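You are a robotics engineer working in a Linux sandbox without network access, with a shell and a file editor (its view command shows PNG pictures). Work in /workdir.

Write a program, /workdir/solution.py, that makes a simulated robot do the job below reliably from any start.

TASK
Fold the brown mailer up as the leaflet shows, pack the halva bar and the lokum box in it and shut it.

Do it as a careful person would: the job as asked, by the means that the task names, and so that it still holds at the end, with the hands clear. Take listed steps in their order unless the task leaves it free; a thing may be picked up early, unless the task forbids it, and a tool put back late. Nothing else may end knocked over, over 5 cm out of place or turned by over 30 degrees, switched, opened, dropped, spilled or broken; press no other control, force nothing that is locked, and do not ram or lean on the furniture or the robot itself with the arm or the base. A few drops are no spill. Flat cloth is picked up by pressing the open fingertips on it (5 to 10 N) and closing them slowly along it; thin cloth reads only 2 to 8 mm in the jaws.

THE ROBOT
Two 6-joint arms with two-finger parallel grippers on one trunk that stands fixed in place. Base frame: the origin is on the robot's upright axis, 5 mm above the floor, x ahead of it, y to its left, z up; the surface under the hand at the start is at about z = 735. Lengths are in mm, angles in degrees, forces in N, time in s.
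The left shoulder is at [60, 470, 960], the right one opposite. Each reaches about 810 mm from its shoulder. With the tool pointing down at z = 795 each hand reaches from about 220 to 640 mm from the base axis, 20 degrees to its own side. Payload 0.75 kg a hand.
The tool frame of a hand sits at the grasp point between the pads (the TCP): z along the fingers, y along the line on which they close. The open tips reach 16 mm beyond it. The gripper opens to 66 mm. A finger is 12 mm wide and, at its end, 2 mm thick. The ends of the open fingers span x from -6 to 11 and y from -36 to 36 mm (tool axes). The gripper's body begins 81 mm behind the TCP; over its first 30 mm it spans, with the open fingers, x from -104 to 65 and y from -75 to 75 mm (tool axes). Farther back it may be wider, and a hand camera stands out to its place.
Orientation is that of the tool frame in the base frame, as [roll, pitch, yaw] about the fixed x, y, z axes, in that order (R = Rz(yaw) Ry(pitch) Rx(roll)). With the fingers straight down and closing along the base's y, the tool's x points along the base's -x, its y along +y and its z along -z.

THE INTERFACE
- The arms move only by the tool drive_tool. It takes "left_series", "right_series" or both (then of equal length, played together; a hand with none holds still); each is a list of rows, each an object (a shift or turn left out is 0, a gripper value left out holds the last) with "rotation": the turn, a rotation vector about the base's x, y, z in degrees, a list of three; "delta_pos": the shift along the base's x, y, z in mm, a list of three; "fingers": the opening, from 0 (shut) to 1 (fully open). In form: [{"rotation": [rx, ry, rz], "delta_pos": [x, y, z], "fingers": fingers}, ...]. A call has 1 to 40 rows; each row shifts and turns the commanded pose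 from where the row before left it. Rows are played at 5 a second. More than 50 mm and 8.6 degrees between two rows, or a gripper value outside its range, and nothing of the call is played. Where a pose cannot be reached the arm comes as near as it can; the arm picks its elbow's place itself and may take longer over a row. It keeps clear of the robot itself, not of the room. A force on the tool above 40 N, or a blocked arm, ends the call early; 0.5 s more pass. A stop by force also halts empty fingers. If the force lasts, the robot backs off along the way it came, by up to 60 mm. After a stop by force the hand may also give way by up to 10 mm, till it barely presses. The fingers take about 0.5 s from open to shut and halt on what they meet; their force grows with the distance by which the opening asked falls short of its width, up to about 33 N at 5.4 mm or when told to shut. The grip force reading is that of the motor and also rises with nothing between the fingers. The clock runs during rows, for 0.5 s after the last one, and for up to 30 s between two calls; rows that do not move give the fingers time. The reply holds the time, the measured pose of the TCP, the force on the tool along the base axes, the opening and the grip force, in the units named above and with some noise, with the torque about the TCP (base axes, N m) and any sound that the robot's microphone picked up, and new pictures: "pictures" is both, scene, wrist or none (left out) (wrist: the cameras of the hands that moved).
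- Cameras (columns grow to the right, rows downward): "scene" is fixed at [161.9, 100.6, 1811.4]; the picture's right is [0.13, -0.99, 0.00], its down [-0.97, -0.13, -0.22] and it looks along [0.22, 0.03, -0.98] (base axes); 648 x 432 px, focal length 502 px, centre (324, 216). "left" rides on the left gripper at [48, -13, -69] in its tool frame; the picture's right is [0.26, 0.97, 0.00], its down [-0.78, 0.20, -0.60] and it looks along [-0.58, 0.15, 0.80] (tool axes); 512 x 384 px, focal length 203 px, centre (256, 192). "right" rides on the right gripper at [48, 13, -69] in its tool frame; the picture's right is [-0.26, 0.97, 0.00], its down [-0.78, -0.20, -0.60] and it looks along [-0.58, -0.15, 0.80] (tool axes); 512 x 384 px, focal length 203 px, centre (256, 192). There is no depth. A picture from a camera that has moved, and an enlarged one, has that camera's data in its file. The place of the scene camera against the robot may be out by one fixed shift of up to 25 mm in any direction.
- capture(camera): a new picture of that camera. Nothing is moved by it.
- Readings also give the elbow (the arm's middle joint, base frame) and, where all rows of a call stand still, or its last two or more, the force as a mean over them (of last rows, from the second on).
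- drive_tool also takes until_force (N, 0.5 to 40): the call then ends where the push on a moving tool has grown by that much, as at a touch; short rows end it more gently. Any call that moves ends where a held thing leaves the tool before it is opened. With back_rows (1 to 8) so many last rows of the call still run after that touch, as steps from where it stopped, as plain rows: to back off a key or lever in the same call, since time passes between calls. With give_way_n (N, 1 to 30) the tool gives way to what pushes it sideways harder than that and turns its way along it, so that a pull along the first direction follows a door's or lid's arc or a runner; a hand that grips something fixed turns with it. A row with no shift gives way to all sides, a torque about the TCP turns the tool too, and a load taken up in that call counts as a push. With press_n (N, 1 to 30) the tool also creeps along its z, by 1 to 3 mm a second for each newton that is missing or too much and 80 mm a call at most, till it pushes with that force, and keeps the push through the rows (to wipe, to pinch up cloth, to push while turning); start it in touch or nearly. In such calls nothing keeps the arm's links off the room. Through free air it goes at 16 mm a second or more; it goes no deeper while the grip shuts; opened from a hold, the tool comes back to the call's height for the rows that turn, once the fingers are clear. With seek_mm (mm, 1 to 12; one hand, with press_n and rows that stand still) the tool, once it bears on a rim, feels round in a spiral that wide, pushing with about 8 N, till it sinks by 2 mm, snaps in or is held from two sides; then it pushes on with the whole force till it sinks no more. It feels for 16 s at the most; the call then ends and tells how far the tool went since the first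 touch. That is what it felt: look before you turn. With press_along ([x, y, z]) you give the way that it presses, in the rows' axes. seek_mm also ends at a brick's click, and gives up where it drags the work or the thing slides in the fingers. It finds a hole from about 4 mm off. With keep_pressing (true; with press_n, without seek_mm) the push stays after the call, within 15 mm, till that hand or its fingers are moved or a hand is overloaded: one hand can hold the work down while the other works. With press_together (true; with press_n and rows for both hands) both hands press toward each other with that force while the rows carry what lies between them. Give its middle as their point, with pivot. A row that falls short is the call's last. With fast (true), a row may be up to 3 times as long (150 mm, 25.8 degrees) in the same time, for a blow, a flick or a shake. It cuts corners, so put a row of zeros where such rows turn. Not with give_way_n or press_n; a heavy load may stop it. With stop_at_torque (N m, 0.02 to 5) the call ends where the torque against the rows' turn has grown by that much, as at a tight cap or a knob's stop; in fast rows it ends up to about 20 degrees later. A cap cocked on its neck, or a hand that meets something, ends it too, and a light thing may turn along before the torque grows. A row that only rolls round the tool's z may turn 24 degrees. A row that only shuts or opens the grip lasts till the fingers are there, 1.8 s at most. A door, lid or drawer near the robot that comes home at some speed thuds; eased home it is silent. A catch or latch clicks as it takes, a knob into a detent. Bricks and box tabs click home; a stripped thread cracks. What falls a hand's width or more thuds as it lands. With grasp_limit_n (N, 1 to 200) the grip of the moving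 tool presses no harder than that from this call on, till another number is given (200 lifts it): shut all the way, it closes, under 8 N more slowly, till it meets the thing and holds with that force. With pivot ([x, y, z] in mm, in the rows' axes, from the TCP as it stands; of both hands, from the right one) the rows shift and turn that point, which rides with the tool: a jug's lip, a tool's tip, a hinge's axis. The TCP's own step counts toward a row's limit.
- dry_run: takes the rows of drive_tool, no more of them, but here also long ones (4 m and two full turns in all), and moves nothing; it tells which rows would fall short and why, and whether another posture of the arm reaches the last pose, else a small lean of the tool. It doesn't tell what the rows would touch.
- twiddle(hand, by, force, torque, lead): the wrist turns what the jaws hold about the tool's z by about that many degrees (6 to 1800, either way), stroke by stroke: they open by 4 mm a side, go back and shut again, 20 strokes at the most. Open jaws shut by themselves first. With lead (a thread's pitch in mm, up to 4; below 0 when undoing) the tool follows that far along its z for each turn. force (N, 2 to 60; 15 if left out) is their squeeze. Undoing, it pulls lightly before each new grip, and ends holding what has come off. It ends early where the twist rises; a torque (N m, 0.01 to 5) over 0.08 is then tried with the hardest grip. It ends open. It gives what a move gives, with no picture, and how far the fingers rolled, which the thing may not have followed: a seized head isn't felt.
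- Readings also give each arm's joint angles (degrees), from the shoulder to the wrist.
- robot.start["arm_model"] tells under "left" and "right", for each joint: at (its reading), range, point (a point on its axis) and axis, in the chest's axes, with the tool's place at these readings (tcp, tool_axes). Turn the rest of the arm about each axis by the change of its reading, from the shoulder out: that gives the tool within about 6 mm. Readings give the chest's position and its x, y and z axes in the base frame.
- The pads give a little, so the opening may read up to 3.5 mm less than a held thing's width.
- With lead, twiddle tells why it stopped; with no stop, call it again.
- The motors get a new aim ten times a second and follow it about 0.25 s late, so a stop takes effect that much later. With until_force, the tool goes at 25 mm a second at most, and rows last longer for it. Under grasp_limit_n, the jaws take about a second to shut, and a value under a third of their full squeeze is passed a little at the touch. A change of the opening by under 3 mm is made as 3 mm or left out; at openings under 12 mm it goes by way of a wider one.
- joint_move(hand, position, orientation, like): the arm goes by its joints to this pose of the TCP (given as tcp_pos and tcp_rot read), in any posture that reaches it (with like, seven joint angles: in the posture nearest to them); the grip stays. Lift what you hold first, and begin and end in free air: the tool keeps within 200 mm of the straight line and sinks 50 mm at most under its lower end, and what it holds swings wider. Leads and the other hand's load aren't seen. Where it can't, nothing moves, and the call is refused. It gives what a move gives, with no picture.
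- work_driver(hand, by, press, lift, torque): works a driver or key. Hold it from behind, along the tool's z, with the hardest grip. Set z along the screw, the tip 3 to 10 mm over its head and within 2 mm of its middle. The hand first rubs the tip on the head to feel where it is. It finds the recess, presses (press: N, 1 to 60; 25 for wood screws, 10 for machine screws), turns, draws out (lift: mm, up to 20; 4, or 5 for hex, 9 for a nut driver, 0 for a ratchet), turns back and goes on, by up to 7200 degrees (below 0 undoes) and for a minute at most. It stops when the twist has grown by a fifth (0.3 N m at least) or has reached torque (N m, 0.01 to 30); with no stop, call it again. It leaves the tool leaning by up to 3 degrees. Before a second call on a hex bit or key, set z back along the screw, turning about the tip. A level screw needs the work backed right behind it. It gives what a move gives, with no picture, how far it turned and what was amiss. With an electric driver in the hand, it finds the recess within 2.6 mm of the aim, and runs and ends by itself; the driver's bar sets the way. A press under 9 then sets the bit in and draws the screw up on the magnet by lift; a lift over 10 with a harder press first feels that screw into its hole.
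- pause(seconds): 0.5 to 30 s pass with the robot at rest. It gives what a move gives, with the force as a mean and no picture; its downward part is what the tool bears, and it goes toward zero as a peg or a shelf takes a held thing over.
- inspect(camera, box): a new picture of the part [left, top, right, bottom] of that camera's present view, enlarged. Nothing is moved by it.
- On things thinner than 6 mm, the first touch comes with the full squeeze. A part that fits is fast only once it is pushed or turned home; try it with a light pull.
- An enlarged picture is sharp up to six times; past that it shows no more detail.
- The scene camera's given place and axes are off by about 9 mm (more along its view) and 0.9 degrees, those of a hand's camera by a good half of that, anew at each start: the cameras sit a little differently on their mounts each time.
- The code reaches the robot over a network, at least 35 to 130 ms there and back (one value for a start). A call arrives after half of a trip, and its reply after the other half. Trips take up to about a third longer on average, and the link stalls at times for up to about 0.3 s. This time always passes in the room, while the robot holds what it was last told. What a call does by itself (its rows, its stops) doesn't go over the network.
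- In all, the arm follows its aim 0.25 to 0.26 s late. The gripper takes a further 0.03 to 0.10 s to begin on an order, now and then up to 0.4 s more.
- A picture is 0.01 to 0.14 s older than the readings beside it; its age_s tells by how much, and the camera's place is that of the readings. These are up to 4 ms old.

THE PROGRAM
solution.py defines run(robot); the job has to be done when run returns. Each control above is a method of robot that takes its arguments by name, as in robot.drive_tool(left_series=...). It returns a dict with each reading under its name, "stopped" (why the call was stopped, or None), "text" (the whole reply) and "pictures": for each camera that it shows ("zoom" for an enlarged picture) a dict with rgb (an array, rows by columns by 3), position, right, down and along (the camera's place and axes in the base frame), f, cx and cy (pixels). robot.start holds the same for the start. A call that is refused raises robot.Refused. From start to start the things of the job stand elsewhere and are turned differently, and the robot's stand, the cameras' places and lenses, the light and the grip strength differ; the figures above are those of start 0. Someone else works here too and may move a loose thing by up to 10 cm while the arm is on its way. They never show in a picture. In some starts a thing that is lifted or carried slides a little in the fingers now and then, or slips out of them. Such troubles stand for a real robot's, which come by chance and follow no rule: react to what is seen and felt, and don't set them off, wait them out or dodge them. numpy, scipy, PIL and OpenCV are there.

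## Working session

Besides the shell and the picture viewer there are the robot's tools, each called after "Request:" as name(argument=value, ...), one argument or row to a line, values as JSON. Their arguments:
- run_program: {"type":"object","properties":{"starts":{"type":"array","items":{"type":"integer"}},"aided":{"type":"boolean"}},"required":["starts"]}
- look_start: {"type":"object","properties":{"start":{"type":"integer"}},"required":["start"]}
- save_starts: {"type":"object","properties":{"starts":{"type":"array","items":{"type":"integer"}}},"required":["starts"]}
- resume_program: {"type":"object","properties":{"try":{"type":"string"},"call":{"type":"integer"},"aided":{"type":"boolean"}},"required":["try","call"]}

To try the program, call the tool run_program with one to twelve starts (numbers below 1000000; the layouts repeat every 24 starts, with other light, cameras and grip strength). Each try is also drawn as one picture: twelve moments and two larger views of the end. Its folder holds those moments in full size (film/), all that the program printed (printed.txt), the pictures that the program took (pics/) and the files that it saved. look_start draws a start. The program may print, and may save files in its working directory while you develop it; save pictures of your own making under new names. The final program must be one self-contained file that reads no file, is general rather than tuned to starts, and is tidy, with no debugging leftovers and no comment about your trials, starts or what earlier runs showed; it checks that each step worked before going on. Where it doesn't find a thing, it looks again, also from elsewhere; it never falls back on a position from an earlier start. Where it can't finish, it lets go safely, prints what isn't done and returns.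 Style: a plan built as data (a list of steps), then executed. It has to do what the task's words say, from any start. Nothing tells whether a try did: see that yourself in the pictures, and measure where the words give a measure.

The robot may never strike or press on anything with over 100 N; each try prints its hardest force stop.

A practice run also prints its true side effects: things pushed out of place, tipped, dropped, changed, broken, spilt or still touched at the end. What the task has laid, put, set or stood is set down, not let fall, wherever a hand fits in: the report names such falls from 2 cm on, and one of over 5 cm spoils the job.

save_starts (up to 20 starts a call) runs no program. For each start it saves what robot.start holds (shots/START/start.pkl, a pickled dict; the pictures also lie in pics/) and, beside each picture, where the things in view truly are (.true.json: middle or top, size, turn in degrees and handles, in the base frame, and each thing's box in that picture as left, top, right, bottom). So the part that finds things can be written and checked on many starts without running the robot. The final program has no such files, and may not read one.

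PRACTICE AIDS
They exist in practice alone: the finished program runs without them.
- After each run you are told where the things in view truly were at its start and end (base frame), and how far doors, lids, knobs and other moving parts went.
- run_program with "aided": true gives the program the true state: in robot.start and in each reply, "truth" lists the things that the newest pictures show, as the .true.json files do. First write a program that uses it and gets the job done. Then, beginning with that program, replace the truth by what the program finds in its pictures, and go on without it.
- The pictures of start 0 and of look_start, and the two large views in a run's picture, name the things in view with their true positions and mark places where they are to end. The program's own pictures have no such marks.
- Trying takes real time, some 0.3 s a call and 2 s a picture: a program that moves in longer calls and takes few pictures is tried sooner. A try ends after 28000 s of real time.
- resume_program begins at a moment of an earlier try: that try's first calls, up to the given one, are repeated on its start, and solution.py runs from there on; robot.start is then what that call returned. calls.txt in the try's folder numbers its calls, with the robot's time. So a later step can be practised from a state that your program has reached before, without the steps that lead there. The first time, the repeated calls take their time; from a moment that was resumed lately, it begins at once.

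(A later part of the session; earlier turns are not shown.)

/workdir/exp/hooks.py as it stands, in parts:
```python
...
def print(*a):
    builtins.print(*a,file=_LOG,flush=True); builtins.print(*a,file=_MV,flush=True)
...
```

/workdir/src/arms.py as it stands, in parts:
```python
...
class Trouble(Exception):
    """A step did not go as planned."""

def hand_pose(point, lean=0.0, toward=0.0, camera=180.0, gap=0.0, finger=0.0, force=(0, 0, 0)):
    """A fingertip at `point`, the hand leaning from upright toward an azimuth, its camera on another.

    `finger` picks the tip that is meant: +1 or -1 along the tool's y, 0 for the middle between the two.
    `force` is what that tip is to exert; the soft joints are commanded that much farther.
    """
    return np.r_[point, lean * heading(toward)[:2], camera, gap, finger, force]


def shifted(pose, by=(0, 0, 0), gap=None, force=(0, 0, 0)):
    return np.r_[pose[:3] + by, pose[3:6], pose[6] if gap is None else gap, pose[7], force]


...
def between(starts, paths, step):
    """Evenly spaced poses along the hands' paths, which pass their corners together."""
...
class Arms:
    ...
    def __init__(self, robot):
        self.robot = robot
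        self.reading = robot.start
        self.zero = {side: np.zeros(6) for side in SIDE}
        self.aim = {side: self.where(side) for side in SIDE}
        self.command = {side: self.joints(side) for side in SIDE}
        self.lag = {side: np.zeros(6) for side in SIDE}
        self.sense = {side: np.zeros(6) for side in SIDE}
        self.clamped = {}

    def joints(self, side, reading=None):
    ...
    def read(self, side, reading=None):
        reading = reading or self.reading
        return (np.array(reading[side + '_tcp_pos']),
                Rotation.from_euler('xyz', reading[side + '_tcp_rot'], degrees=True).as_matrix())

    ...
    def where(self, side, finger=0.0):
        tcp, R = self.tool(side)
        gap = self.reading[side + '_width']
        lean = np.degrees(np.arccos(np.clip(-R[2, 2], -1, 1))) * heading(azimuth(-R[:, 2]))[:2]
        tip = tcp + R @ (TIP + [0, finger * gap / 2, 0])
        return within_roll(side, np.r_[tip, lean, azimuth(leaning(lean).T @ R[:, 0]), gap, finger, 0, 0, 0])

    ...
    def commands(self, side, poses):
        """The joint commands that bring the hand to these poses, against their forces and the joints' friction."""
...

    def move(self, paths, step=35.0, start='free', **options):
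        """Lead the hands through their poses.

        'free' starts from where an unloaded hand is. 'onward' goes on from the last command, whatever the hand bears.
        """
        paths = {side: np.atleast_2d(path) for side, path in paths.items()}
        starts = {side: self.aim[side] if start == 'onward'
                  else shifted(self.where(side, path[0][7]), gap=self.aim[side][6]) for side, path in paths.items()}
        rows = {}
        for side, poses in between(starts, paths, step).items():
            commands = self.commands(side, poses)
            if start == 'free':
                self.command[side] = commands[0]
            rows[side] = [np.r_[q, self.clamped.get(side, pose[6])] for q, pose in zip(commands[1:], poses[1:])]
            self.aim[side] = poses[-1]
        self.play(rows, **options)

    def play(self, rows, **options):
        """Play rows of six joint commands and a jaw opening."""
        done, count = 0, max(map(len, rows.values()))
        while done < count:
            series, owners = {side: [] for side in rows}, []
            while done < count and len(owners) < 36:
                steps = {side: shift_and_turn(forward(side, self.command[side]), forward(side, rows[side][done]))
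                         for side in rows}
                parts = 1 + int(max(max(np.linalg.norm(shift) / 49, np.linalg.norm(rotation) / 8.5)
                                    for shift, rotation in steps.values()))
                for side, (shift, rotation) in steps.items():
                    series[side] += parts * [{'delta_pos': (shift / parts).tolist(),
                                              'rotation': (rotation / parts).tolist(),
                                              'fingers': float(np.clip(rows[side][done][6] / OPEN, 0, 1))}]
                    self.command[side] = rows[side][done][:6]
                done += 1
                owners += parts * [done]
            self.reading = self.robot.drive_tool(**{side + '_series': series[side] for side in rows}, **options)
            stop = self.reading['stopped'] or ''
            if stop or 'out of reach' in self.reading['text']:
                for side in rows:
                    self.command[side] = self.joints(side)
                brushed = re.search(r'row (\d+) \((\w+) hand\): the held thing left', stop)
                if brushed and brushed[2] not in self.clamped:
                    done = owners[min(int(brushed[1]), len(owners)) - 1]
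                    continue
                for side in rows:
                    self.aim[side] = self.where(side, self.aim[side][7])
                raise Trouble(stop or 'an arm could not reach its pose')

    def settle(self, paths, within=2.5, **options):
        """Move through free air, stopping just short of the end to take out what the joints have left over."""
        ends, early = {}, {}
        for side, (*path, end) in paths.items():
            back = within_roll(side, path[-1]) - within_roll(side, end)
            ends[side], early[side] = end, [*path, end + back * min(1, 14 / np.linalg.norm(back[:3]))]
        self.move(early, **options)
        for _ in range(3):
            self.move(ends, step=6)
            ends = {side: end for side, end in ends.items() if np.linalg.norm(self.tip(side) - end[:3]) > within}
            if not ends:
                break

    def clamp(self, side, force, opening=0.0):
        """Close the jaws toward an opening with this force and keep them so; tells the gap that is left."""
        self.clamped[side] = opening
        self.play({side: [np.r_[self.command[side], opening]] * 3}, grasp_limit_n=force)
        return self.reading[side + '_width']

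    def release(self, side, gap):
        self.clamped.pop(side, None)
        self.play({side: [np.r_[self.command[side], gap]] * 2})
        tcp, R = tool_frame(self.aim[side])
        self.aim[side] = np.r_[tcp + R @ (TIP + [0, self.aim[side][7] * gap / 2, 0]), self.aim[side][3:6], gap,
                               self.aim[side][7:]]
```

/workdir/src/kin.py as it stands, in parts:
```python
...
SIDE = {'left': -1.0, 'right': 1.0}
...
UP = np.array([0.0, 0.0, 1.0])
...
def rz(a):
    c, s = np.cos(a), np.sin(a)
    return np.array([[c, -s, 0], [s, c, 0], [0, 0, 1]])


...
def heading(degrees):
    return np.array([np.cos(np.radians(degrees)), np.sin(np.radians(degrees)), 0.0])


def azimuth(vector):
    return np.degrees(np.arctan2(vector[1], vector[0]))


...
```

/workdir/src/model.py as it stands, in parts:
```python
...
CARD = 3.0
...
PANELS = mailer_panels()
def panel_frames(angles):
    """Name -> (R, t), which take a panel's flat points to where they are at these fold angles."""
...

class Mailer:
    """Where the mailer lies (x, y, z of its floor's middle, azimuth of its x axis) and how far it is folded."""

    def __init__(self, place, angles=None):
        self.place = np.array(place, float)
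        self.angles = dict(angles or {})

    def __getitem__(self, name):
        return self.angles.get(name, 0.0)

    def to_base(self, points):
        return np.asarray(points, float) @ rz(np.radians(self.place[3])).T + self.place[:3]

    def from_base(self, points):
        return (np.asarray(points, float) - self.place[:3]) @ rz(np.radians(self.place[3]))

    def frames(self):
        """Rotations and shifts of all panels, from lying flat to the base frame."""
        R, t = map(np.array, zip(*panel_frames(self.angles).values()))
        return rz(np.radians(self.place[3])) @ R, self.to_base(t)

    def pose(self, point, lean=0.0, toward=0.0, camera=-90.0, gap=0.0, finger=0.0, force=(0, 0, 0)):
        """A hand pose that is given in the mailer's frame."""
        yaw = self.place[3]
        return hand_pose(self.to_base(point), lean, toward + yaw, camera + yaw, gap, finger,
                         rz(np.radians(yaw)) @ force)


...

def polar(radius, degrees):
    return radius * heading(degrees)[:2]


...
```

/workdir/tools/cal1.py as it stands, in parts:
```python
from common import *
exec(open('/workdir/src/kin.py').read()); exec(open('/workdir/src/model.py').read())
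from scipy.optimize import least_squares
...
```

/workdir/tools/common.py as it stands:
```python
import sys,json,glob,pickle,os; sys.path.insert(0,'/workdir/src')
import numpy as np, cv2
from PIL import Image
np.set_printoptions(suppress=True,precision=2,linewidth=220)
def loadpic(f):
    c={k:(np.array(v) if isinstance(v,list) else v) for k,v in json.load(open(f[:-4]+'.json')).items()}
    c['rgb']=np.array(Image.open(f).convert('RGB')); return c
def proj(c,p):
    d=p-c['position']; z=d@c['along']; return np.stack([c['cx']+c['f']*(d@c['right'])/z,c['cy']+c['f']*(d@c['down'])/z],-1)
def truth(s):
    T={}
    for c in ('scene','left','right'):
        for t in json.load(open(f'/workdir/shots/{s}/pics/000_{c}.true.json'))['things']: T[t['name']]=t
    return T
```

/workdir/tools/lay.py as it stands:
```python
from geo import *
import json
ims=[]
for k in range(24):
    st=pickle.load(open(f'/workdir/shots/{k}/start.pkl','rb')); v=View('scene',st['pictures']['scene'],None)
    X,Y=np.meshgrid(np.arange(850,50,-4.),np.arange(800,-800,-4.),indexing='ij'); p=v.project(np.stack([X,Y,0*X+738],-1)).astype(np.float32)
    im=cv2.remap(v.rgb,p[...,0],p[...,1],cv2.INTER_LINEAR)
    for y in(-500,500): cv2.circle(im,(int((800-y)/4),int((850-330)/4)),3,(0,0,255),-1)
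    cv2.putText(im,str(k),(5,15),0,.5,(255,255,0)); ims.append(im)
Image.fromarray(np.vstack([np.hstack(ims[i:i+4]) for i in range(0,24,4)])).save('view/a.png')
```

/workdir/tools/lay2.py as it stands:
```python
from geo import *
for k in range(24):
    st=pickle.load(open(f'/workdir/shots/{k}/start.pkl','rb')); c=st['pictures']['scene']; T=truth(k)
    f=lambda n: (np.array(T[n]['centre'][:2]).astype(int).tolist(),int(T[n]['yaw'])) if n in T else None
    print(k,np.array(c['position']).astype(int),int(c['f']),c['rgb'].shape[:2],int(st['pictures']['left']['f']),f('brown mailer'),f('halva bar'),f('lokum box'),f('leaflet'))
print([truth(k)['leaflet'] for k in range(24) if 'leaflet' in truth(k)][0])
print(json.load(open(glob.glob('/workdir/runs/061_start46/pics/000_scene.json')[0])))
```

View /workdir/start0/pics/000_scene.png

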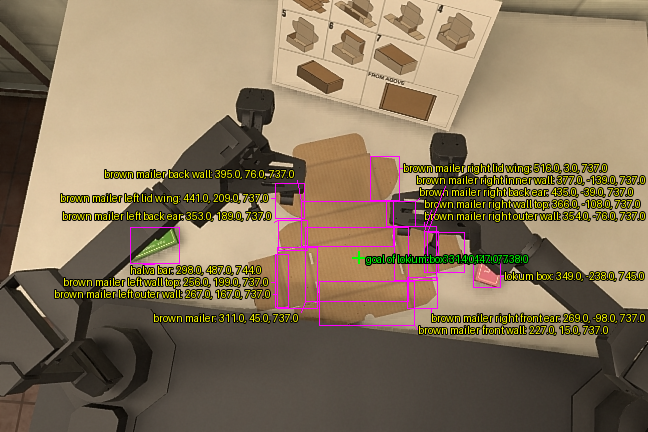

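```bash
cd /workdir && cat runs/079*/out.txt | cut -c1-200 | head -40; cat runs/074*/out.txt | cut -c1-170 | head -120; python3 -c "
import json; d=json.load(open('shots/0/pics/000_scene.true.json')); print(d.keys())
for t in d['things'][:4]+d['things'][-4:]: print(t)"
```

```text
== 24 shut (call 420, 850.6 s)
421   TRUE  [355.   4. 743. -89.]  front=90 back=91 lid=32 flap=56 LfEa=90? LbEa=90? LWi=92 LOu=90 LTo=85 LIn=94 RfEa=90? RbEa=90? RWi=90 ROu=90 RTo=84 RIn=95
425   TRUE . [355.   4. 743. -89.]  front=90 back=91?
      r [ 0.2 67.6 48.7] e [ 0.2 -0.4  0.7] [ 0.1 -0.5] F [-6.7 11.4 -6.3] w 0.0
      l [  1.  -16.7  96. ] e [ 1.  -0.7  2.3] [-0.5  0.1] F [-7.6 -8.9  3.7] w 63.6
427   TRUE . [356.   2. 743. -88.]  front=90 back=91 lid=53 flap=106
428   TRUE . [356.   2. 743. -88.]  front=90 back=91
      r [-0.2 67.5 49.3] e [-0.2 -0.5  1.3] [ 0.3 -0.4] F [-0.2  1.9 -2.9] w 0.0
      l [  1.  -19.8  75.6] e [1.  1.  1.4] [-0.7  0.2] F [7.4 4.5 0.4] w 64.0
430   TRUE . [356.   2. 743. -88.]  front=90 back=91 lid=67 flap=110
431   TRUE . [356.   2. 743. -88.]  front=90 back=91
433   TRUE . [351.   1. 743. -89.]  front=89 back=91 lid=74 flap=101
      l [ -0.5 -30.5  79.4] e [-0.5  1.1  1.1] [-0.3 -0.1] F [-6.2 -4.1  4. ] w 66.0
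434   TRUE . [351.   1. 743. -89.]  front=89 back=91
      l [ -1.2 -31.8  74.2] e [-1.2  1.  -0.5] [-0.  -0.4] F [-7.5 -4.9  5.1] w 66.0
436   TRUE . [351.   1. 743. -89.]  front=89 back=91 lid=84 flap=95
      l [ -1.7 -31.   68.4] e [-1.7  2.3  0.7] [-0.1 -0.1] F [-6.5 -5.  14.9] w 65.3
439   TRUE . [351.   1. 743. -89.]  front=89 back=91 lid=92 flap=88
442   TRUE  [351.   1. 743. -89.]  front=89 back=91 lid=92 flap=88 LfEa=90? LbEa=90? LWi=92 LOu=90 LTo=85 LIn=94 RfEa=90? RbEa=90? RWi=90 ROu=90 RTo=84 RIn=95
444   TRUE  [351.   1. 743. -89.]  front=89 back=91 lid=92 flap=88 LfEa=90? LbEa=90? LWi=92 LOu=90 LTo=85 LIn=94 RfEa=90? RbEa=90? RWi=90 ROu=90 RTo=84 RIn=95
end 444 914.5
== 12 grip (call 226, 518.6 s)
227   TRUE  [365. -39. 743. -91.]  front=90? back=64? flap=-3? LfEa=89 LbEa=84 LOu=43 RfEa=88 RbEa=85 ROu=42 RTo=4
      r [96.  40.6 35.4] e [-2.   2.8  1.5] [ 0.3 -0.2] F [-4.7  3.3 -0.2] w 2.0
      r [98.9 29.8 26.9] e [1.  1.6 1.4] [0.2 0.5] F [-4.8  5.2  6.4] w 2.0
== 13 home (call 233, 530.9 s)
234   TRUE  [363. -41. 743. -90.]  front=85 back=82 LfEa=89 LbEa=84 LOu=43? RfEa=88 RbEa=86 ROu=41 RTo=4
      l [-146.5   -4.7   89.7] e [ 1.7 -1.7 -0.3] [-0.1 -0.4] F [-8.2 -3.9  1.5] w 14.8
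238   TRUE . [363. -41. 743. -90.]  front=85? back=82? LOu=70 LTo=3 LIn=2
      l [-68.4  -6.2  91.4] e [-0.2 -3.2 -1.6] [0.4 0.2] F [-10.   -5.4   2.8] w 57.5
240   TRUE . [361. -43. 744. -89.]  front=85? back=82? LfEa=96 LbEa=94 LOu=91 LTo=36 LIn=13 RbEa=88
      l [-67.6  -6.5  91.8] e [ 0.6 -3.5 -1.2] [0.3 0.2] F [-9.3 -5.8  3.7] w 57.5
242   TRUE . [360. -43. 743. -89.]  front=85? back=82? LfEa=91 LbEa=91
      l [-52.9  -3.8  68.1] e [-0.7 -0.8 -0.9] [0.3 0. ] F [-9.1 -5.2  1.6] w 54.3
244   TRUE . [360. -43. 743. -89.]  front=85? back=82? LTo=74
      l [-53.5  -4.3  26.8] e [ 2.7 -1.3  1.8] [ 0.1 -0. ] F [-9.  -4.4  3.7] w 44.6
246   TRUE . [360. -43. 743. -89.]  front=86 back=82? LTo=98 LIn=37
      l [-69.2  -2.7  16.4] e [3.  0.3 4.4] [-0.4 -0.4] F [3.7 2.9 6.3] w 27.2
248   TRUE . [360. -45. 743. -89.]  front=86 back=82? LIn=60
22.8
250   TRUE . [360. -45. 743. -89.]  front=86 back=82? LfEa=90 LbEa=90 LTo=89 LIn=74
      l [-73.2  -2.7  16.1] e [-1.   0.3  4.1] [-0.  -0.3] F [-4.7 -1.6  9.1] w 22.8
      l [-87.3  -2.4  17.7] e [1.9 0.6 3.7] [-0.2 -0.3] F [ 7.6  2.3 -2.7] w 8.3
252   TRUE . [361. -45. 743. -89.]  front=86? back=90 LTo=71 LIn=110
253   TRUE . [361. -45. 743. -89.]  front=86? back=90
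256   TRUE open [361. -45. 743. -89.]  front=86? back=90 LIn=100
== 14 seat (call 256, 555.3 s)
    [89.2, 71.0, 99.7]
14.3 7.0
259   TRUE . [357. -41. 743. -88.]  front=86? back=90 LTo=72
    [89.4, 72.4, 100.7]
      l [-89.2  -6.7  20.9] e [ 1.  -3.7 -7.1] [0.6 1. ] F [ 0.9  1.2 -0.4] w 14.0
261   TRUE . [356. -42. 743. -88.]  front=86? back=90 LIn=102
    [89.4, 71.9, 101.6]
      l [-89.4  -7.4  19.9] e [ 0.8 -4.4 -6.1] [0.6 1.2] F [-3.6 -2.2 10.5] w 14.0
263   TRUE . [356. -42. 743. -88.]  front=86? back=90
    [89.4, 71.8, 101.9]
      l [-89.1  -8.7  12.1] e [  1.1  -5.7 -11.9] [0.5 1.4] F [ 0.9 -0.4 12.8] w 14.4
265   TRUE . [356. -42. 743. -88.]  front=86? back=90 LTo=71 LIn=104
    [89.5, 70.8, 103.8]
      l [-91.2 -10.6   2.7] e [ -1.   -7.6 -17.3] [1.  1.5] F [ 5.6  3.8 10.6] w 12.7
267   TRUE . [355. -41. 743. -88.]  front=86? back=90 LIn=107
    [89.7, 69.6, 106.8]
270   TRUE . [356. -41. 743. -88.]  front=86? back=90 LTo=76 LIn=103
    [89.7, 75.8, 103.3]
== 15 swap (call 270, 569.3 s)
275   TRUE  [357. -41. 743. -89.]  front=85 back=83 LfEa=90 LbEa=90 LOu=90 LTo=77 LIn=102 RfEa=88? RbEa=87? ROu=41? RTo=4
276   TRUE . [357. -41. 743. -89.]  front=85 back=83
8.2
== 16 home (call 278, 583.7 s)
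279   TRUE  [355. -38. 743. -88.]  front=85 back=83 LfEa=90 LbEa=90 LOu=90 LTo=77 LIn=103 RfEa=88? RbEa=87? ROu=41? RTo=4
      r [148.3  -4.4  89.1] e [ 0.1 -1.4 -0.9] [0.  0.1] F [ 1.8 -0.2 -6.2] w 14.7
283   TRUE . [355. -38. 743. -88.]  front=85 back=83? RbEa=85 ROu=68 RIn=2
      r [71.5 -3.8 90.8] e [ 3.3 -0.8 -2.2] [-0.5  0.3] F [ 8.1 -5.4  2.7] w 57.6
285   TRUE . [354. -37. 743. -88.]  front=85 back=83? RfEa=91 RbEa=91 ROu=90 RTo=34 RIn=13
      r [70.1 -3.3 91.2] e [ 1.9 -0.3 -1.8] [-0.4  0.2] F [ 7.9 -4.2  3.1] w 57.7
287   TRUE . [354. -37. 743. -88.]  front=85 back=83?
      r [54.1 -3.  68.5] e [ 1.9  0.  -0.5] [-0.  0.] F [ 7.9 -3.7  2.5] w 54.6
289   TRUE . [354. -37. 743. -88.]  front=85 back=83? RTo=72
      r [53.9 -3.9 26.8] e [-2.3 -0.9  1.8] [0.5 0.1] F [ 5.7 -3.8  4. ] w 45.5
291   TRUE . [354. -37. 743. -88.]  front=85 back=84 RfEa=90 RTo=90 RIn=46
      r [71.6 -2.6 14.7] e [-0.6  0.4  2.7] [ 0.3 -0.3] F [-1.4 -0.2  4.8] w 26.3
293   TRUE . [355. -36. 743. -88.]  front=85 back=84 RIn=70
8.2
295   TRUE . [356. -34. 743. -88.]  front=85 back=84 LTo=77 RTo=70 RIn=110
      r [87.5 -1.3 13.2] e [15.3  1.7  1.2] [-0.6  0. ] F [ 4.3 -1.6  7.6] w 8.2
      r [89.  -2.6 14.8] e [-0.2  0.4  0.8] [0.4 0. ] F [-8.9  4.4 -7.4] w 8.2
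297   TRUE . [355. -36. 743. -88.]  front=85 back=84
298   TRUE . [355. -36. 743. -88.]  front=85 back=84
301   TRUE open [355. -37. 743. -88.]  front=85 back=84 RIn=102
== 17 seat (call 301, 606.7 s)
    [89.4, 70.1, 102.3]
10.4 6.1
304   TRUE . [354. -38. 743. -88.]  front=85 back=84? RIn=108
    [89.8, 69.5, 108.1]
      r [91.  -1.5 29.4] e [0.8 1.5 1.4] [-0.2  0. ] F [-1.6 -0.5 -0.5] w 8.7
306   TRUE . [354. -37. 743. -88.]  front=85 back=84? RIn=110
    [89.9, 70.1, 110.0]
      r [90.8 -1.7 28.9] e [0.6 1.3 2.9] [-0.1  0.1] F [-0.4 -0.8 16. ] w 8.8
308   TRUE . [354. -37. 743. -88.]  front=85 back=84? RTo=75 RIn=105
    [90.0, 75.2, 105.0]
   ! 309 ['heard: click, click']
      r [90.5 -1.5 25.6] e [0.3 1.5 1.6] [-0.2  0.1] F [ 3.  -2.6 21.9] w 9.4
310   TRUE . [354. -37. 743. -88.]  front=85 back=84? RTo=80 RIn=100
    [89.9, 80.2, 100.2]
313   TRUE . [355. -37. 743. -88.]  front=86 back=84?
    [89.6, 79.6, 99.6]
end 313 618.1
dict_keys(['time_s', 'things'])
{'name': 'brown mailer', 'centre': [311.0, 45.0, 737.0], 'size': [196.0, 118.0, 3.0], 'yaw': -70.0, 'tilt': 0, 'foot_top_z': [735.0, 738.0], 'box': [305, 227, 408, 301]}
{'name': 'halva bar', 'centre': [298.0, 487.0, 744.0], 'size': [110.0, 45.0, 18.0], 'yaw': -60.0, 'tilt': 0, 'foot_top_z': [735.0, 753.0], 'box': [130, 227, 179, 263]}
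{'name': 'brown mailer inside', 'top': [314.0, 47.0, 738.0], 'size': [152.0, 91.0], 'yaw': -70.0}
{'name': 'lokum box', 'centre': [349.0, -238.0, 745.0], 'size': [100.0, 48.0, 19.0], 'yaw': -11.0, 'tilt': 0, 'foot_top_z': [735.0, 754.0], 'box': [473, 260, 500, 287]}
{'name': 'brown mailer left back ear', 'centre': [353.0, 189.0, 737.0], 'handles': [[342.0, 207.0, 737.0]], 'moves': 'turns', 'axis': [0.94, 0.34, 0.0], 'pivot': [363.0, 165.0, 737.0], 'now': 0.0, 'shut_open': [90.0, 0.0], 'box': [278, 220, 307, 250]}
{'name': 'brown mailer left lid wing', 'centre': [441.0, 209.0, 737.0], 'handles': [[446.0, 233.0, 737.0]], 'moves': 'turns', 'axis': [0.94, 0.34, 0.0], 'pivot': [447.0, 187.0, 737.0], 'now': 0.0, 'shut_open': [90.0, 0.0], 'box': [275, 183, 304, 218]}
{'name': 'brown mailer left wall top', 'centre': [256.0, 199.0, 737.0], 'moves': 'turns', 'axis': [0.94, 0.34, 0.0], 'pivot': [257.0, 195.0, 737.0], 'now': 0.0, 'shut_open': [90.0, 0.0], 'box': [275, 254, 288, 307]}
{'name': 'brown mailer left outer wall', 'centre': [267.0, 167.0, 737.0], 'moves': 'turns', 'axis': [0.94, 0.34, 0.0], 'pivot': [277.0, 138.0, 737.0], 'now': -0.0, 'shut_open': [90.0, 0.0], 'box': [277, 247, 317, 308]}
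```

```bash
cd /workdir && mkdir -p old && cp -r src old/src_080 && cp exp/hooks.py old/hooks_080.py && cp tools/geo.py old/geo_080.py && python3 tools/lay2.py | cut -c1-170; ls runs/079*/pics | head -8; cat runs/079*/pics/421_zoom.json; grep -n "" runs/080*/out.txt | sed -n 1,200p | grep -A14 "== 14" | cut -c1-150
```

```text
0 [ 161  100 1811] 502 (432, 648) 203 ([311, 45], -70) ([298, 487], -60) ([349, -238], -11) None
1 [  54 -348 2114] 593 (432, 648) 203 ([358, -83], -125) ([407, 285], 101) ([347, -527], -129) None
2 [ 184  -69 1781] 301 (432, 648) 203 ([323, -53], -84) ([522, 353], 127) ([292, -372], 141) None
3 [  62   91 1644] 452 (432, 648) 203 ([310, 43], -81) ([455, 352], 133) ([572, -127], 166) None
4 [ 131 -133 1702] 542 (432, 648) 203 ([285, 64], -66) ([450, 333], -173) ([468, -207], 153) None
5 [  90   66 1680] 528 (432, 648) 203 ([339, -117], -117) ([584, 223], -60) ([501, -375], 172) None
6 [ 134  -34 1715] 424 (432, 648) 203 ([345, -1], -113) ([502, 328], 56) ([325, -337], 85) None
7 [ 208  -31 1723] 445 (432, 648) 203 ([323, 25], -66) ([430, 289], 66) ([589, -190], -105) None
8 [ 268   13 1743] 422 (432, 648) 203 ([344, 45], -102) ([400, 346], 107) ([578, -242], 160) None
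9 [ 169 -145 1729] 391 (432, 648) 203 ([308, -51], -52) ([256, 249], 15) ([442, -298], 47) None
10 [ 251 -251 1894] 505 (432, 648) 203 ([340, 82], -35) ([287, 400], 12) ([521, -186], 170) None
11 [  72 -136 1762] 406 (432, 648) 203 ([306, -120], -116) ([265, 288], 59) ([306, -413], -10) None
12 [ 200  -93 1807] 518 (432, 648) 203 ([337, -137], -96) ([476, 238], 90) ([354, -462], 130) None
13 [   3 -399 2064] 593 (432, 648) 203 ([305, -168], -103) ([376, 143], -14) ([426, -535], 8) None
14 [ 257 -201 1729] 423 (432, 648) 203 ([301, -107], -124) ([475, 153], 151) ([282, -451], -21) None
15 [ 289 -259 1746] 394 (432, 648) 203 ([338, -48], -58) ([470, 269], -81) ([457, -362], -35) None
16 [ 185  -48 1757] 470 (432, 648) 203 ([293, -2], -90) ([266, 358], -101) ([466, -291], -17) None
17 [ 232  -81 1777] 503 (432, 648) 203 ([323, 16], -105) ([497, 271], 141) ([364, -399], 40) None
18 [ 102 -133 2113] 510 (432, 648) 203 ([304, -37], -132) ([499, 308], 27) ([299, -291], 172) None
19 [  83 -113 1786] 542 (432, 648) 203 ([362, 21], -130) ([399, 430], 72) ([414, -365], -177) None
20 [ 248 -667 1490] 448 (432, 648) 203 ([313, 22], -127) ([425, 334], -53) ([284, -313], -42) None
21 [ 217   33 1778] 334 (432, 648) 203 ([377, 78], -120) ([450, 408], -70) ([309, -241], 91) None
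22 [ 188  -60 1840] 499 (432, 648) 203 ([330, -123], -112) ([325, 365], 23) ([337, -503], -94) None
23 [ 266 -124 1819] 394 (432, 648) 203 ([367, -173], -121) ([356, 205], -138) ([384, -544], 95) None
484_zoom.json
484_zoom.png
485_scene.json
485_scene.png
486_zoom.json
486_zoom.png
490_zoom.json
490_zoom.png
21:== 14 seat (call 255, 554.0 s)
22:    [90.0, 70.2, 109.9]
23:8.6 13.3
24:257   TRUE . [360. -44. 743. -89.]  front=86? back=90
25:    [90.0, 70.6, 109.4]
26:      l [-88.   -1.6  17.5] e [1.2 1.4 4.5] [-0.8 -0.2] F [1.2 1.5 6.2] w 8.6
27:259   TRUE . [360. -44. 743. -89.]  front=86? back=90
28:    [89.9, 70.9, 109.2]
29:      l [-88.   -1.6  17.5] e [1.2 1.4 4.5] [-0.8 -0.2] F [ 1.4  1.1 10.8] w 8.6
30:261   TRUE . [360. -44. 743. -89.]  front=86? back=90
31:    [89.9, 71.4, 108.7]
32:   ! 262 ['heard: click, click']
33:      l [-88.   -1.7  16.4] e [1.2 1.3 4.4] [-0.8 -0.1] F [ 4.5  2.5 18.5] w 8.7
34:263   TRUE . [360. -44. 743. -89.]  front=86? back=90 LTo=81 LIn=100
35:    [89.7, 80.6, 99.8]Traceback (most recent call last):
  File "/workdir/tools/lay2.py", line 6, in <module>
    print([truth(k)['leaflet'] for k in range(24) if 'leaflet' in truth(k)][0])
          ~~~~~~~~~~~~~~~~~~~~~~~~~~~~~~~~~~~~~~~~~~~~~~~~~~~~~~~~~~~~~~~~~^^^
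IndexError: list index out of range
cat: 'runs/079*/pics/421_zoom.json': No such file or directory
```

```bash
cd /workdir && python3 tools/lay.py && cat runs/079*/pics/484_zoom.json && head -c 600 runs/079*/calls.txt && tail -5 runs/079*/calls.txt | cut -c1-200; ls runs/079*/pics | wc -l
```

```text
{"position": [188.3, -60.2, 1840.8], "right": [-0.0475, -0.9989, 0.0], "down": [-0.9855, 0.0469, -0.163], "along": [0.1629, -0.0078, -0.9866], "f": 1127.4, "cx": 379.3, "cy": 194.6, "age_s": 0.023}1 0.1 s capture
2 3.3 s drive_tool
3 5.0 s drive_tool
4 6.6 s drive_tool
5 8.2 s drive_tool
6 9.9 s drive_tool
7 10.0 s inspect
8 12.4 s drive_tool
9 12.6 s capture
10 16.8 s drive_tool
11 16.9 s capture
12 20.0 s drive_tool
13 20.1 s capture
14 23.8 s drive_tool
15 23.9 s capture
16 29.3 s drive_tool
17 29.5 s capture
18 32.7 s drive_tool
19 32.9 s capture
20 35.9 s drive_tool
21 38.3 s drive_tool
22 38.5 s capture
23 42.7 s drive_tool
24 42.8 s capture
25 45.9 s drive_tool
26 46.0 s capture
27 49.6 s drive_tool
28 49.8 s capture
29 55.2 s drive_tool
30 55.4 s capture
31 58.6 s drive_tool
32 440 880.1 s drive_tool
441 883.8 s drive_tool
442 883.9 s inspect
443 914.5 s pause
444 914.6 s inspect
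28
```

View /workdir/view/a.png

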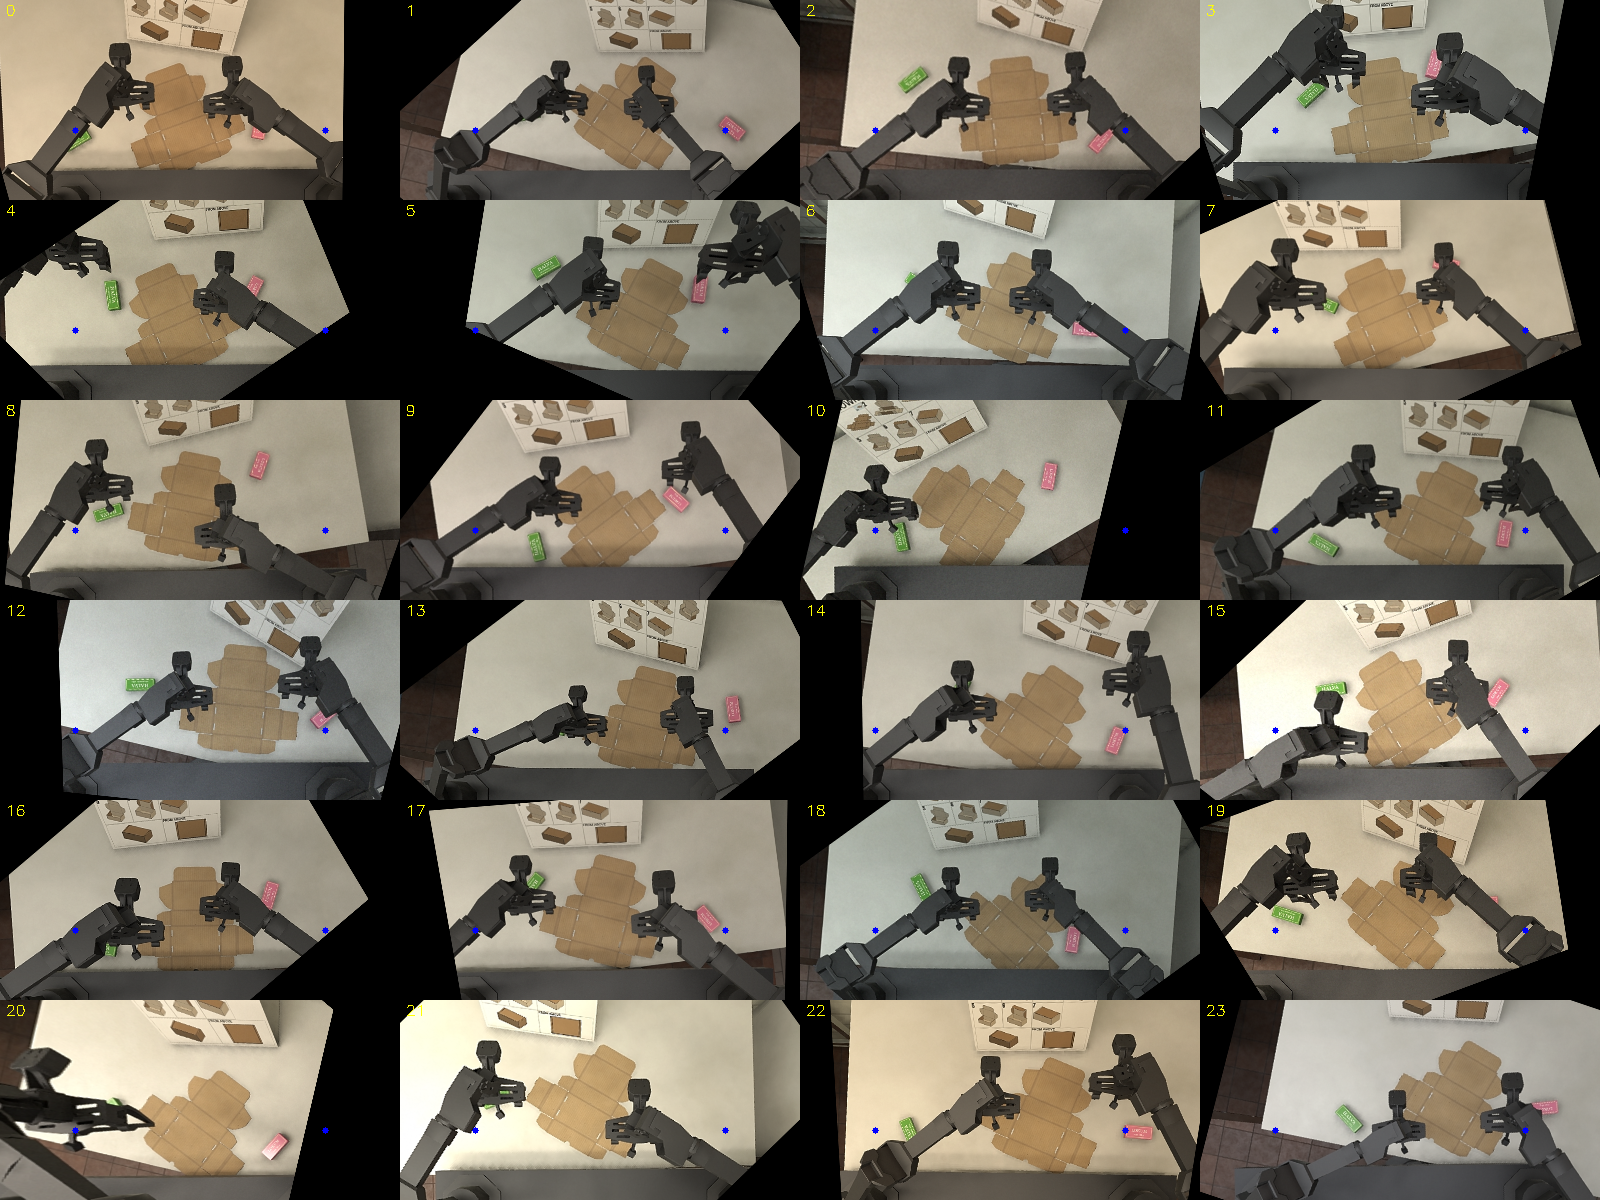

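```bash
cd /workdir && python3 - <<'EOF'
import re
m=open('src/model.py').read()
i=m.index('    def pose(self, point, lean=0.0, toward=0.0, camera=-90.0')
j=m.index('def polar(')
m=m[:i]+'''    def corners(self):
        R, t = self.frames()
        return np.concatenate([np.array(panel[3]) @ R[k, :, :2].T + t[k] for k, panel in enumerate(PANELS.values())])

    def half(self, side):
        """The mailer's frame, mirrored if need be so that this side of it counts as the right one."""
        return Frame(self.place[:3], rz(np.radians(self.place[3])) * [SIDE[side], 1, 1])


class Section:
    """The upright plane across a hinge of the blank, with coordinates (outward from the hinge, up).

    `camera` (+1 or -1) puts the hand's camera to the left or right of the outward direction. The plane lies
    `along` the hinge from its middle, and the hand leans that way by `tilt`.
    """

    def __init__(self, frame, name, camera, along=0.0, tilt=0.0):
        _, point, away, _ = PANELS[name]
        self.frame, self.camera = frame, camera
        self.axes = np.array([[*away, 0.0], UP])
        hinge = np.abs(np.cross(*self.axes))
        self.origin, self.tilt = np.array([*point, 0.0]) + along * hinge, tilt * hinge

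    def pose(self, point, lean=0.0, gap=0.0, finger=0.0, force=(0, 0)):
        """The hand leans outward by `lean`; finger +1 is the outer one."""
        return self.frame.pose(self.origin + point @ self.axes, (lean * self.axes[0] + self.tilt)[:2],
                               azimuth(self.axes[0]) + 90 * self.camera, gap, finger * self.camera, force @ self.axes)

    def of(self, point):
        return (self.frame.of(point) - self.origin) @ self.axes.T


'''+m[j:]
m=m.replace('''class Mailer:
''','''def on_panel(name, point, angles):
    """Where a panel's flat point is at these fold angles, and the panel's axes."""
    R, t = panel_frames(angles)[name]
    return R @ point + t, R


class Mailer:
''')
open('src/model.py','w').write(m)

a=open('src/arms.py').read()
i=a.index('def hand_pose('); j=a.index('def shifted(')
a=a[:i]+'''class Frame:
    """An upright frame for hand poses. Moves are written for one side; the mirrored frame serves the other."""

    def __init__(self, origin, axes):
        self.origin, self.axes = np.array(origin, float), axes

    def pose(self, point, lean=(0, 0), camera=180.0, gap=0.0, finger=0.0, force=(0, 0, 0)):
        """A fingertip at `point`, the hand leaning by so many degrees toward x and y, its camera on an azimuth.

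        `finger` picks the tip that is meant: +1 or -1 along the tool's y, 0 for the middle between the two.
        `force` is what that tip is to exert; the soft joints are commanded that much farther.
        """
        axes = self.axes
        return np.r_[self.origin + axes @ point, axes[:2, :2] @ lean, azimuth(axes @ heading(camera)), gap,
                     finger * np.sign(np.linalg.det(axes)), axes @ force]

    def beside(self, pose, by, gap=None):
        return shifted(pose, self.axes @ by, gap)

    def of(self, point):
        return (point - self.origin) @ self.axes


BASE = Frame((0, 0, 0), np.eye(3))
OWN = {side: Frame((0, 0, 0), np.diag([1.0, s, 1.0])) for side, s in SIDE.items()}


'''+a[j:]
i=a.index('    def move(self'); j=a.index('    def play(self')
a=a[:i]+'''    def move(self, paths, step=35.0):
        """Lead unloaded hands through their poses, from where they are."""
        for side, path in paths.items():
            self.aim[side] = shifted(self.where(side, np.atleast_2d(path)[0, 7]), gap=self.aim[side][6])
            self.command[side] = self.commands(side, [self.aim[side]])[0]
        self.push(paths, step)

    def push(self, paths, step=35.0):
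        """Lead the hands through their poses, going on from the last command whatever they bear."""
        rows = {}
        for side, poses in between(self.aim, {side: np.atleast_2d(paths[side]) for side in paths}, step).items():
            rows[side] = [np.r_[q, self.clamped.get(side, pose[6])]
                          for q, pose in zip(self.commands(side, poses), poses)][1:]
            self.aim[side] = poses[-1]
        self.play(rows)

'''+a[j:]
a=a.replace('def settle(self, paths, within=2.5, **options):','def settle(self, paths, within=2.5):').replace('self.move(early, **options)','self.move(early)')
a=a.replace('''    def release(self, side, gap):''','''    def grip_card(self, side, layers=1):
        """Clamp card by its faces."""
        self.aim[side][6] = self.clamp(side, 33)
        if abs(self.aim[side][6] + 0.8 - layers * CARD) > 0.7 + 0.6 * layers:
            raise Trouble('the jaws have not got the card')

    def release(self, side, gap):''')
a+='''
    def wait(self, seconds):
        self.reading = self.robot.pause(seconds=seconds)
'''
a=a.replace('''        self.clamped = {}
''','''        self.clamped, self.clicks = {}, 0
''').replace('''            stop = self.reading['stopped'] or \'\'
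''','''            self.clicks += ''.join(re.findall('heard:.*', self.reading['text'])).count('click')
            stop = self.reading['stopped'] or \'\'
''')
open('src/arms.py','w').write(a)
EOF
grep -h "grip" runs/0[5-7]*/out.txt | grep " w " | awk '{print $NF}' | sort -n | uniq -c; grep -h " w " runs/075*/out.txt | cut -c1-120 | head -30; cat runs/063*/out.txt | cut -c1-150 | head -40
```

```text
      1 2.0
      1 2.1
      1 2.2
      2 2.4
      1 2.9
      l [-91.1  -3.9  67.3] e [-0.1  1.1  1.3] [-0.1 -0.1] F [ 4.4  4.7 23. ] w 38.1
      r [89.8 -4.9 66.8] e [-1.2  0.1  0.8] [ 0.3 -0.2] F [-4.2  4.1 21.6] w 40.0
      l [ 0.4 -6.8 10.3] e [0.4 0.2 1.3] [-0.2 -0.1] F [1.7 0.8 3.9] w 44.9
      r [-1.9 -7.  28.5] e [-1.9  0.   1.5] [ 0.4 -0.3] F [-1.6  0.2  2.3] w 47.6
      l [-14.4  62.5 162.2] e [ 0.6 -0.2 -0.8] [-0.1  0.2] F [ 7.9  6.2 17.4] w 2.0
      r [ 56.1  36.9 138.7] e [ 0.7 -0.1  0. ] [-0.   0.2] F [ 8.5 -6.4  0.7] w 0.0
      r [ 14.2  59.8 163. ] e [-0.8 -1.   0. ] [-0.  0.] F [ 4.4 -3.7 14.2] w 2.0
      l [-55.5  37.7 138.5] e [-0.1  2.7  0.3] [-0.1 -0.1] F [-8.2 -6.2  0.1] w 0.0
      r [ 66.2  62.3 207.4] e [ 0.2  0.3 -1. ] [-0.  -0.4] F [ 4.7 -5.8  3.3] w 2.0
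      r [ 65.7  24.7 196.1] e [-0.3 -2.1 -0.8] [-0.3  1.3] F [0.1 4.3 2. ] w 2.0
      r [ 65.8 -22.5 160.4] e [-0.2 -0.8 -1.8] [-0.6  0.9] F [-0.4  2.3  4.2] w 2.0
      r [ 66.1 -47.   95.3] e [0.1 2.  0. ] [-0.7  0.4] F [ 3.7 -2.9  6. ] w 2.0
      r [36.  14.9 87.8] e [ 1.  -6.4 -7.9] [-0.5  1.2] F [-7.6  8.1 -2.2] w 0.0
      l [-25.1 -46.3 105.1] e [-0.1  2.9  1.4] [ 0.1 -0.1] F [ 1.  -0.8  6. ] w 0.0
      r [36.1  9.  82.1] e [ 1.1 -7.9 -8.2] [-0.5  1.3] F [-4.4  5.  -2.5] w 0.0
      l [-26.5 -45.2  91.3] e [-1.5  7.8  3.3] [ 0.  -0.8] F [ 2.2 -0.2  4.7] w 0.0
      r [36.4  6.7 78. ] e [ 1.4 -5.6 -4.7] [-0.4  1. ] F [-1.6  1.7  2.9] w 0.0
      l [-28.3 -44.7  72.5] e [-3.3 11.4  4.2] [ 0.1 -1.5] F [1.2 1.5 5.5] w 0.0
      l [-16.1 -35.2  65.3] e [-1.1 -0.2  3.3] [-0.2  0.1] F [-4.4 -4.2 16.6] w 0.0
== 10 raise (call 187, 440.5 s)
188   TRUE  [357.   0. 743. -90.]  front=81? back=66? flap=-3? LfEa=89 LbEa=84 RfEa=88 RbEa=85
      l [-35.8 -50.5  76.4] e [-0.8 -1.9 -3.6] [0.3 0.1] F [ 8.2  5.  -3.3] w 2.0
193   TRUE lifted [364.  38. 767. -90.] tilt24 front=64 back=65
197   TRUE under [364.  43. 766. -91.] tilt22 front=67 back=65 ROu=5 RTo=6 RIn=6
      l [-38.8 -56.5  27.5] e [-3.8  2.5 -0.5] [ 0.2 -0.1] F [-5.8 -3.4 14.7] w 2.0
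199   TRUE down [362.  42. 743. -89.]  front=90 back=65 ROu=15 RTo=8
      r [ 90.8 -13.1 102.3] e [-1.4 -3.1 -0.7] [-0.1  0.5] F [ 7.  -5.1  2.6] w 0.0
201   TRUE . [364.  43. 743. -87.]  front=90 back=65 RbEa=89 ROu=88
203   TRUE . [363.  44. 743. -89.]  front=90 back=64 RbEa=85 ROu=42 RTo=4 RIn=1
== 11 raise (call 206, 479.9 s)
207   TRUE  [363.  44. 743. -89.]  front=90? back=64? LfEa=89 LbEa=84 RfEa=88 RbEa=85 ROu=42 RTo=4
      r [ 35.4 -48.3  76.6] e [ 0.4  0.2 -3.4] [-0.4  0.5] F [-7.5  4.3 -3.6] w 2.0
212   TRUE lifted [365. -36. 767. -90.] tilt24 front=65 back=64
216   TRUE under [366. -41. 766. -89.] tilt22 front=67 back=64 LOu=5 LTo=6 LIn=6
      r [ 37.3 -54.2  27.7] e [ 2.3  4.8 -0.3] [-0.3 -0.2] F [ 2.9 -1.4 14.8] w 2.0
218   TRUE down [364. -38. 743. -91.]  front=90 back=64 LOu=15 LTo=9 LIn=8
      l [-91.2 -13.2 102.4] e [ 1.  -3.2 -0.6] [-0.   0.5] F [-7.7 -6.7  2.3] w 0.0
220   TRUE . [364. -38. 743. -91.]  front=90 back=64 LbEa=90 LOu=90 LTo=7 LIn=6
222   TRUE . [365. -39. 743. -91.]  front=90 back=64 LbEa=84 LOu=43 LTo=1 LIn=1
== 12 grip (call 225, 518.6 s)
226   TRUE  [365. -39. 743. -91.]  front=90? back=64? LfEa=89 LbEa=84 LOu=43 RfEa=88 RbEa=85 ROu=42 RTo=4
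      r [98.8 37.7 32.2] e [ 0.9 -0.1 -1.7] [-0.3  0.3] F [ 3.6 -4.3  2.1] w 2.0
      r [100.4  23.7  17.8] e [ 2.4 -0.6 -2. ] [-0.5  0.9] F [-1.9  3.6 14.6] w 2.0
232   TRUE seated [364. -42. 743. -92.]  front=85 back=92 LbEa=88 ROu=22
== 13 nudge (call 232, 530.3 s)
235   TRUE in [363. -42. 743. -91.]  front=92 back=92
238   TRUE  [363. -42. 743. -91.]  front=85 back=92 LfEa=89 LbEa=88 LOu=42? RfEa=87 RbEa=86 ROu=22 RTo=4
== 14 home (call 238, 540.7 s)
239   TRUE  [363. -42. 743. -91.]  front=85 back=92 LfEa=89 LbEa=88 LOu=42? RfEa=87 RbEa=86 ROu=22 RTo=4
      l [-152.4   -4.    87.4] e [-4.2 -1.  -2.6] [ 0.4 -0. ] F [-10.9  -5.7   2.3] w 14.0
243   TRUE . [362. -42. 744. -91.] tilt1 front=85? back=92? LOu=66 LTo=4 LIn=4 RbEa=87
   ! 244 ['stopped in row 10 (left hand): the force on the tool passed its limit at 40 N (the readings are from after the stop); the commanded pose is
FAILED Trouble('stopped in row 10 (left hand): the force on the tool passed its limit at 40 N (the readings are from after the stop); the commanded po
245   TRUE fail [381. -80. 746. -90.] tilt2 front=85? back=92 LOu=61 LTo=9 LIn=9 RfEa=90 RbEa=91 ROu=31
end 245 553.1
```

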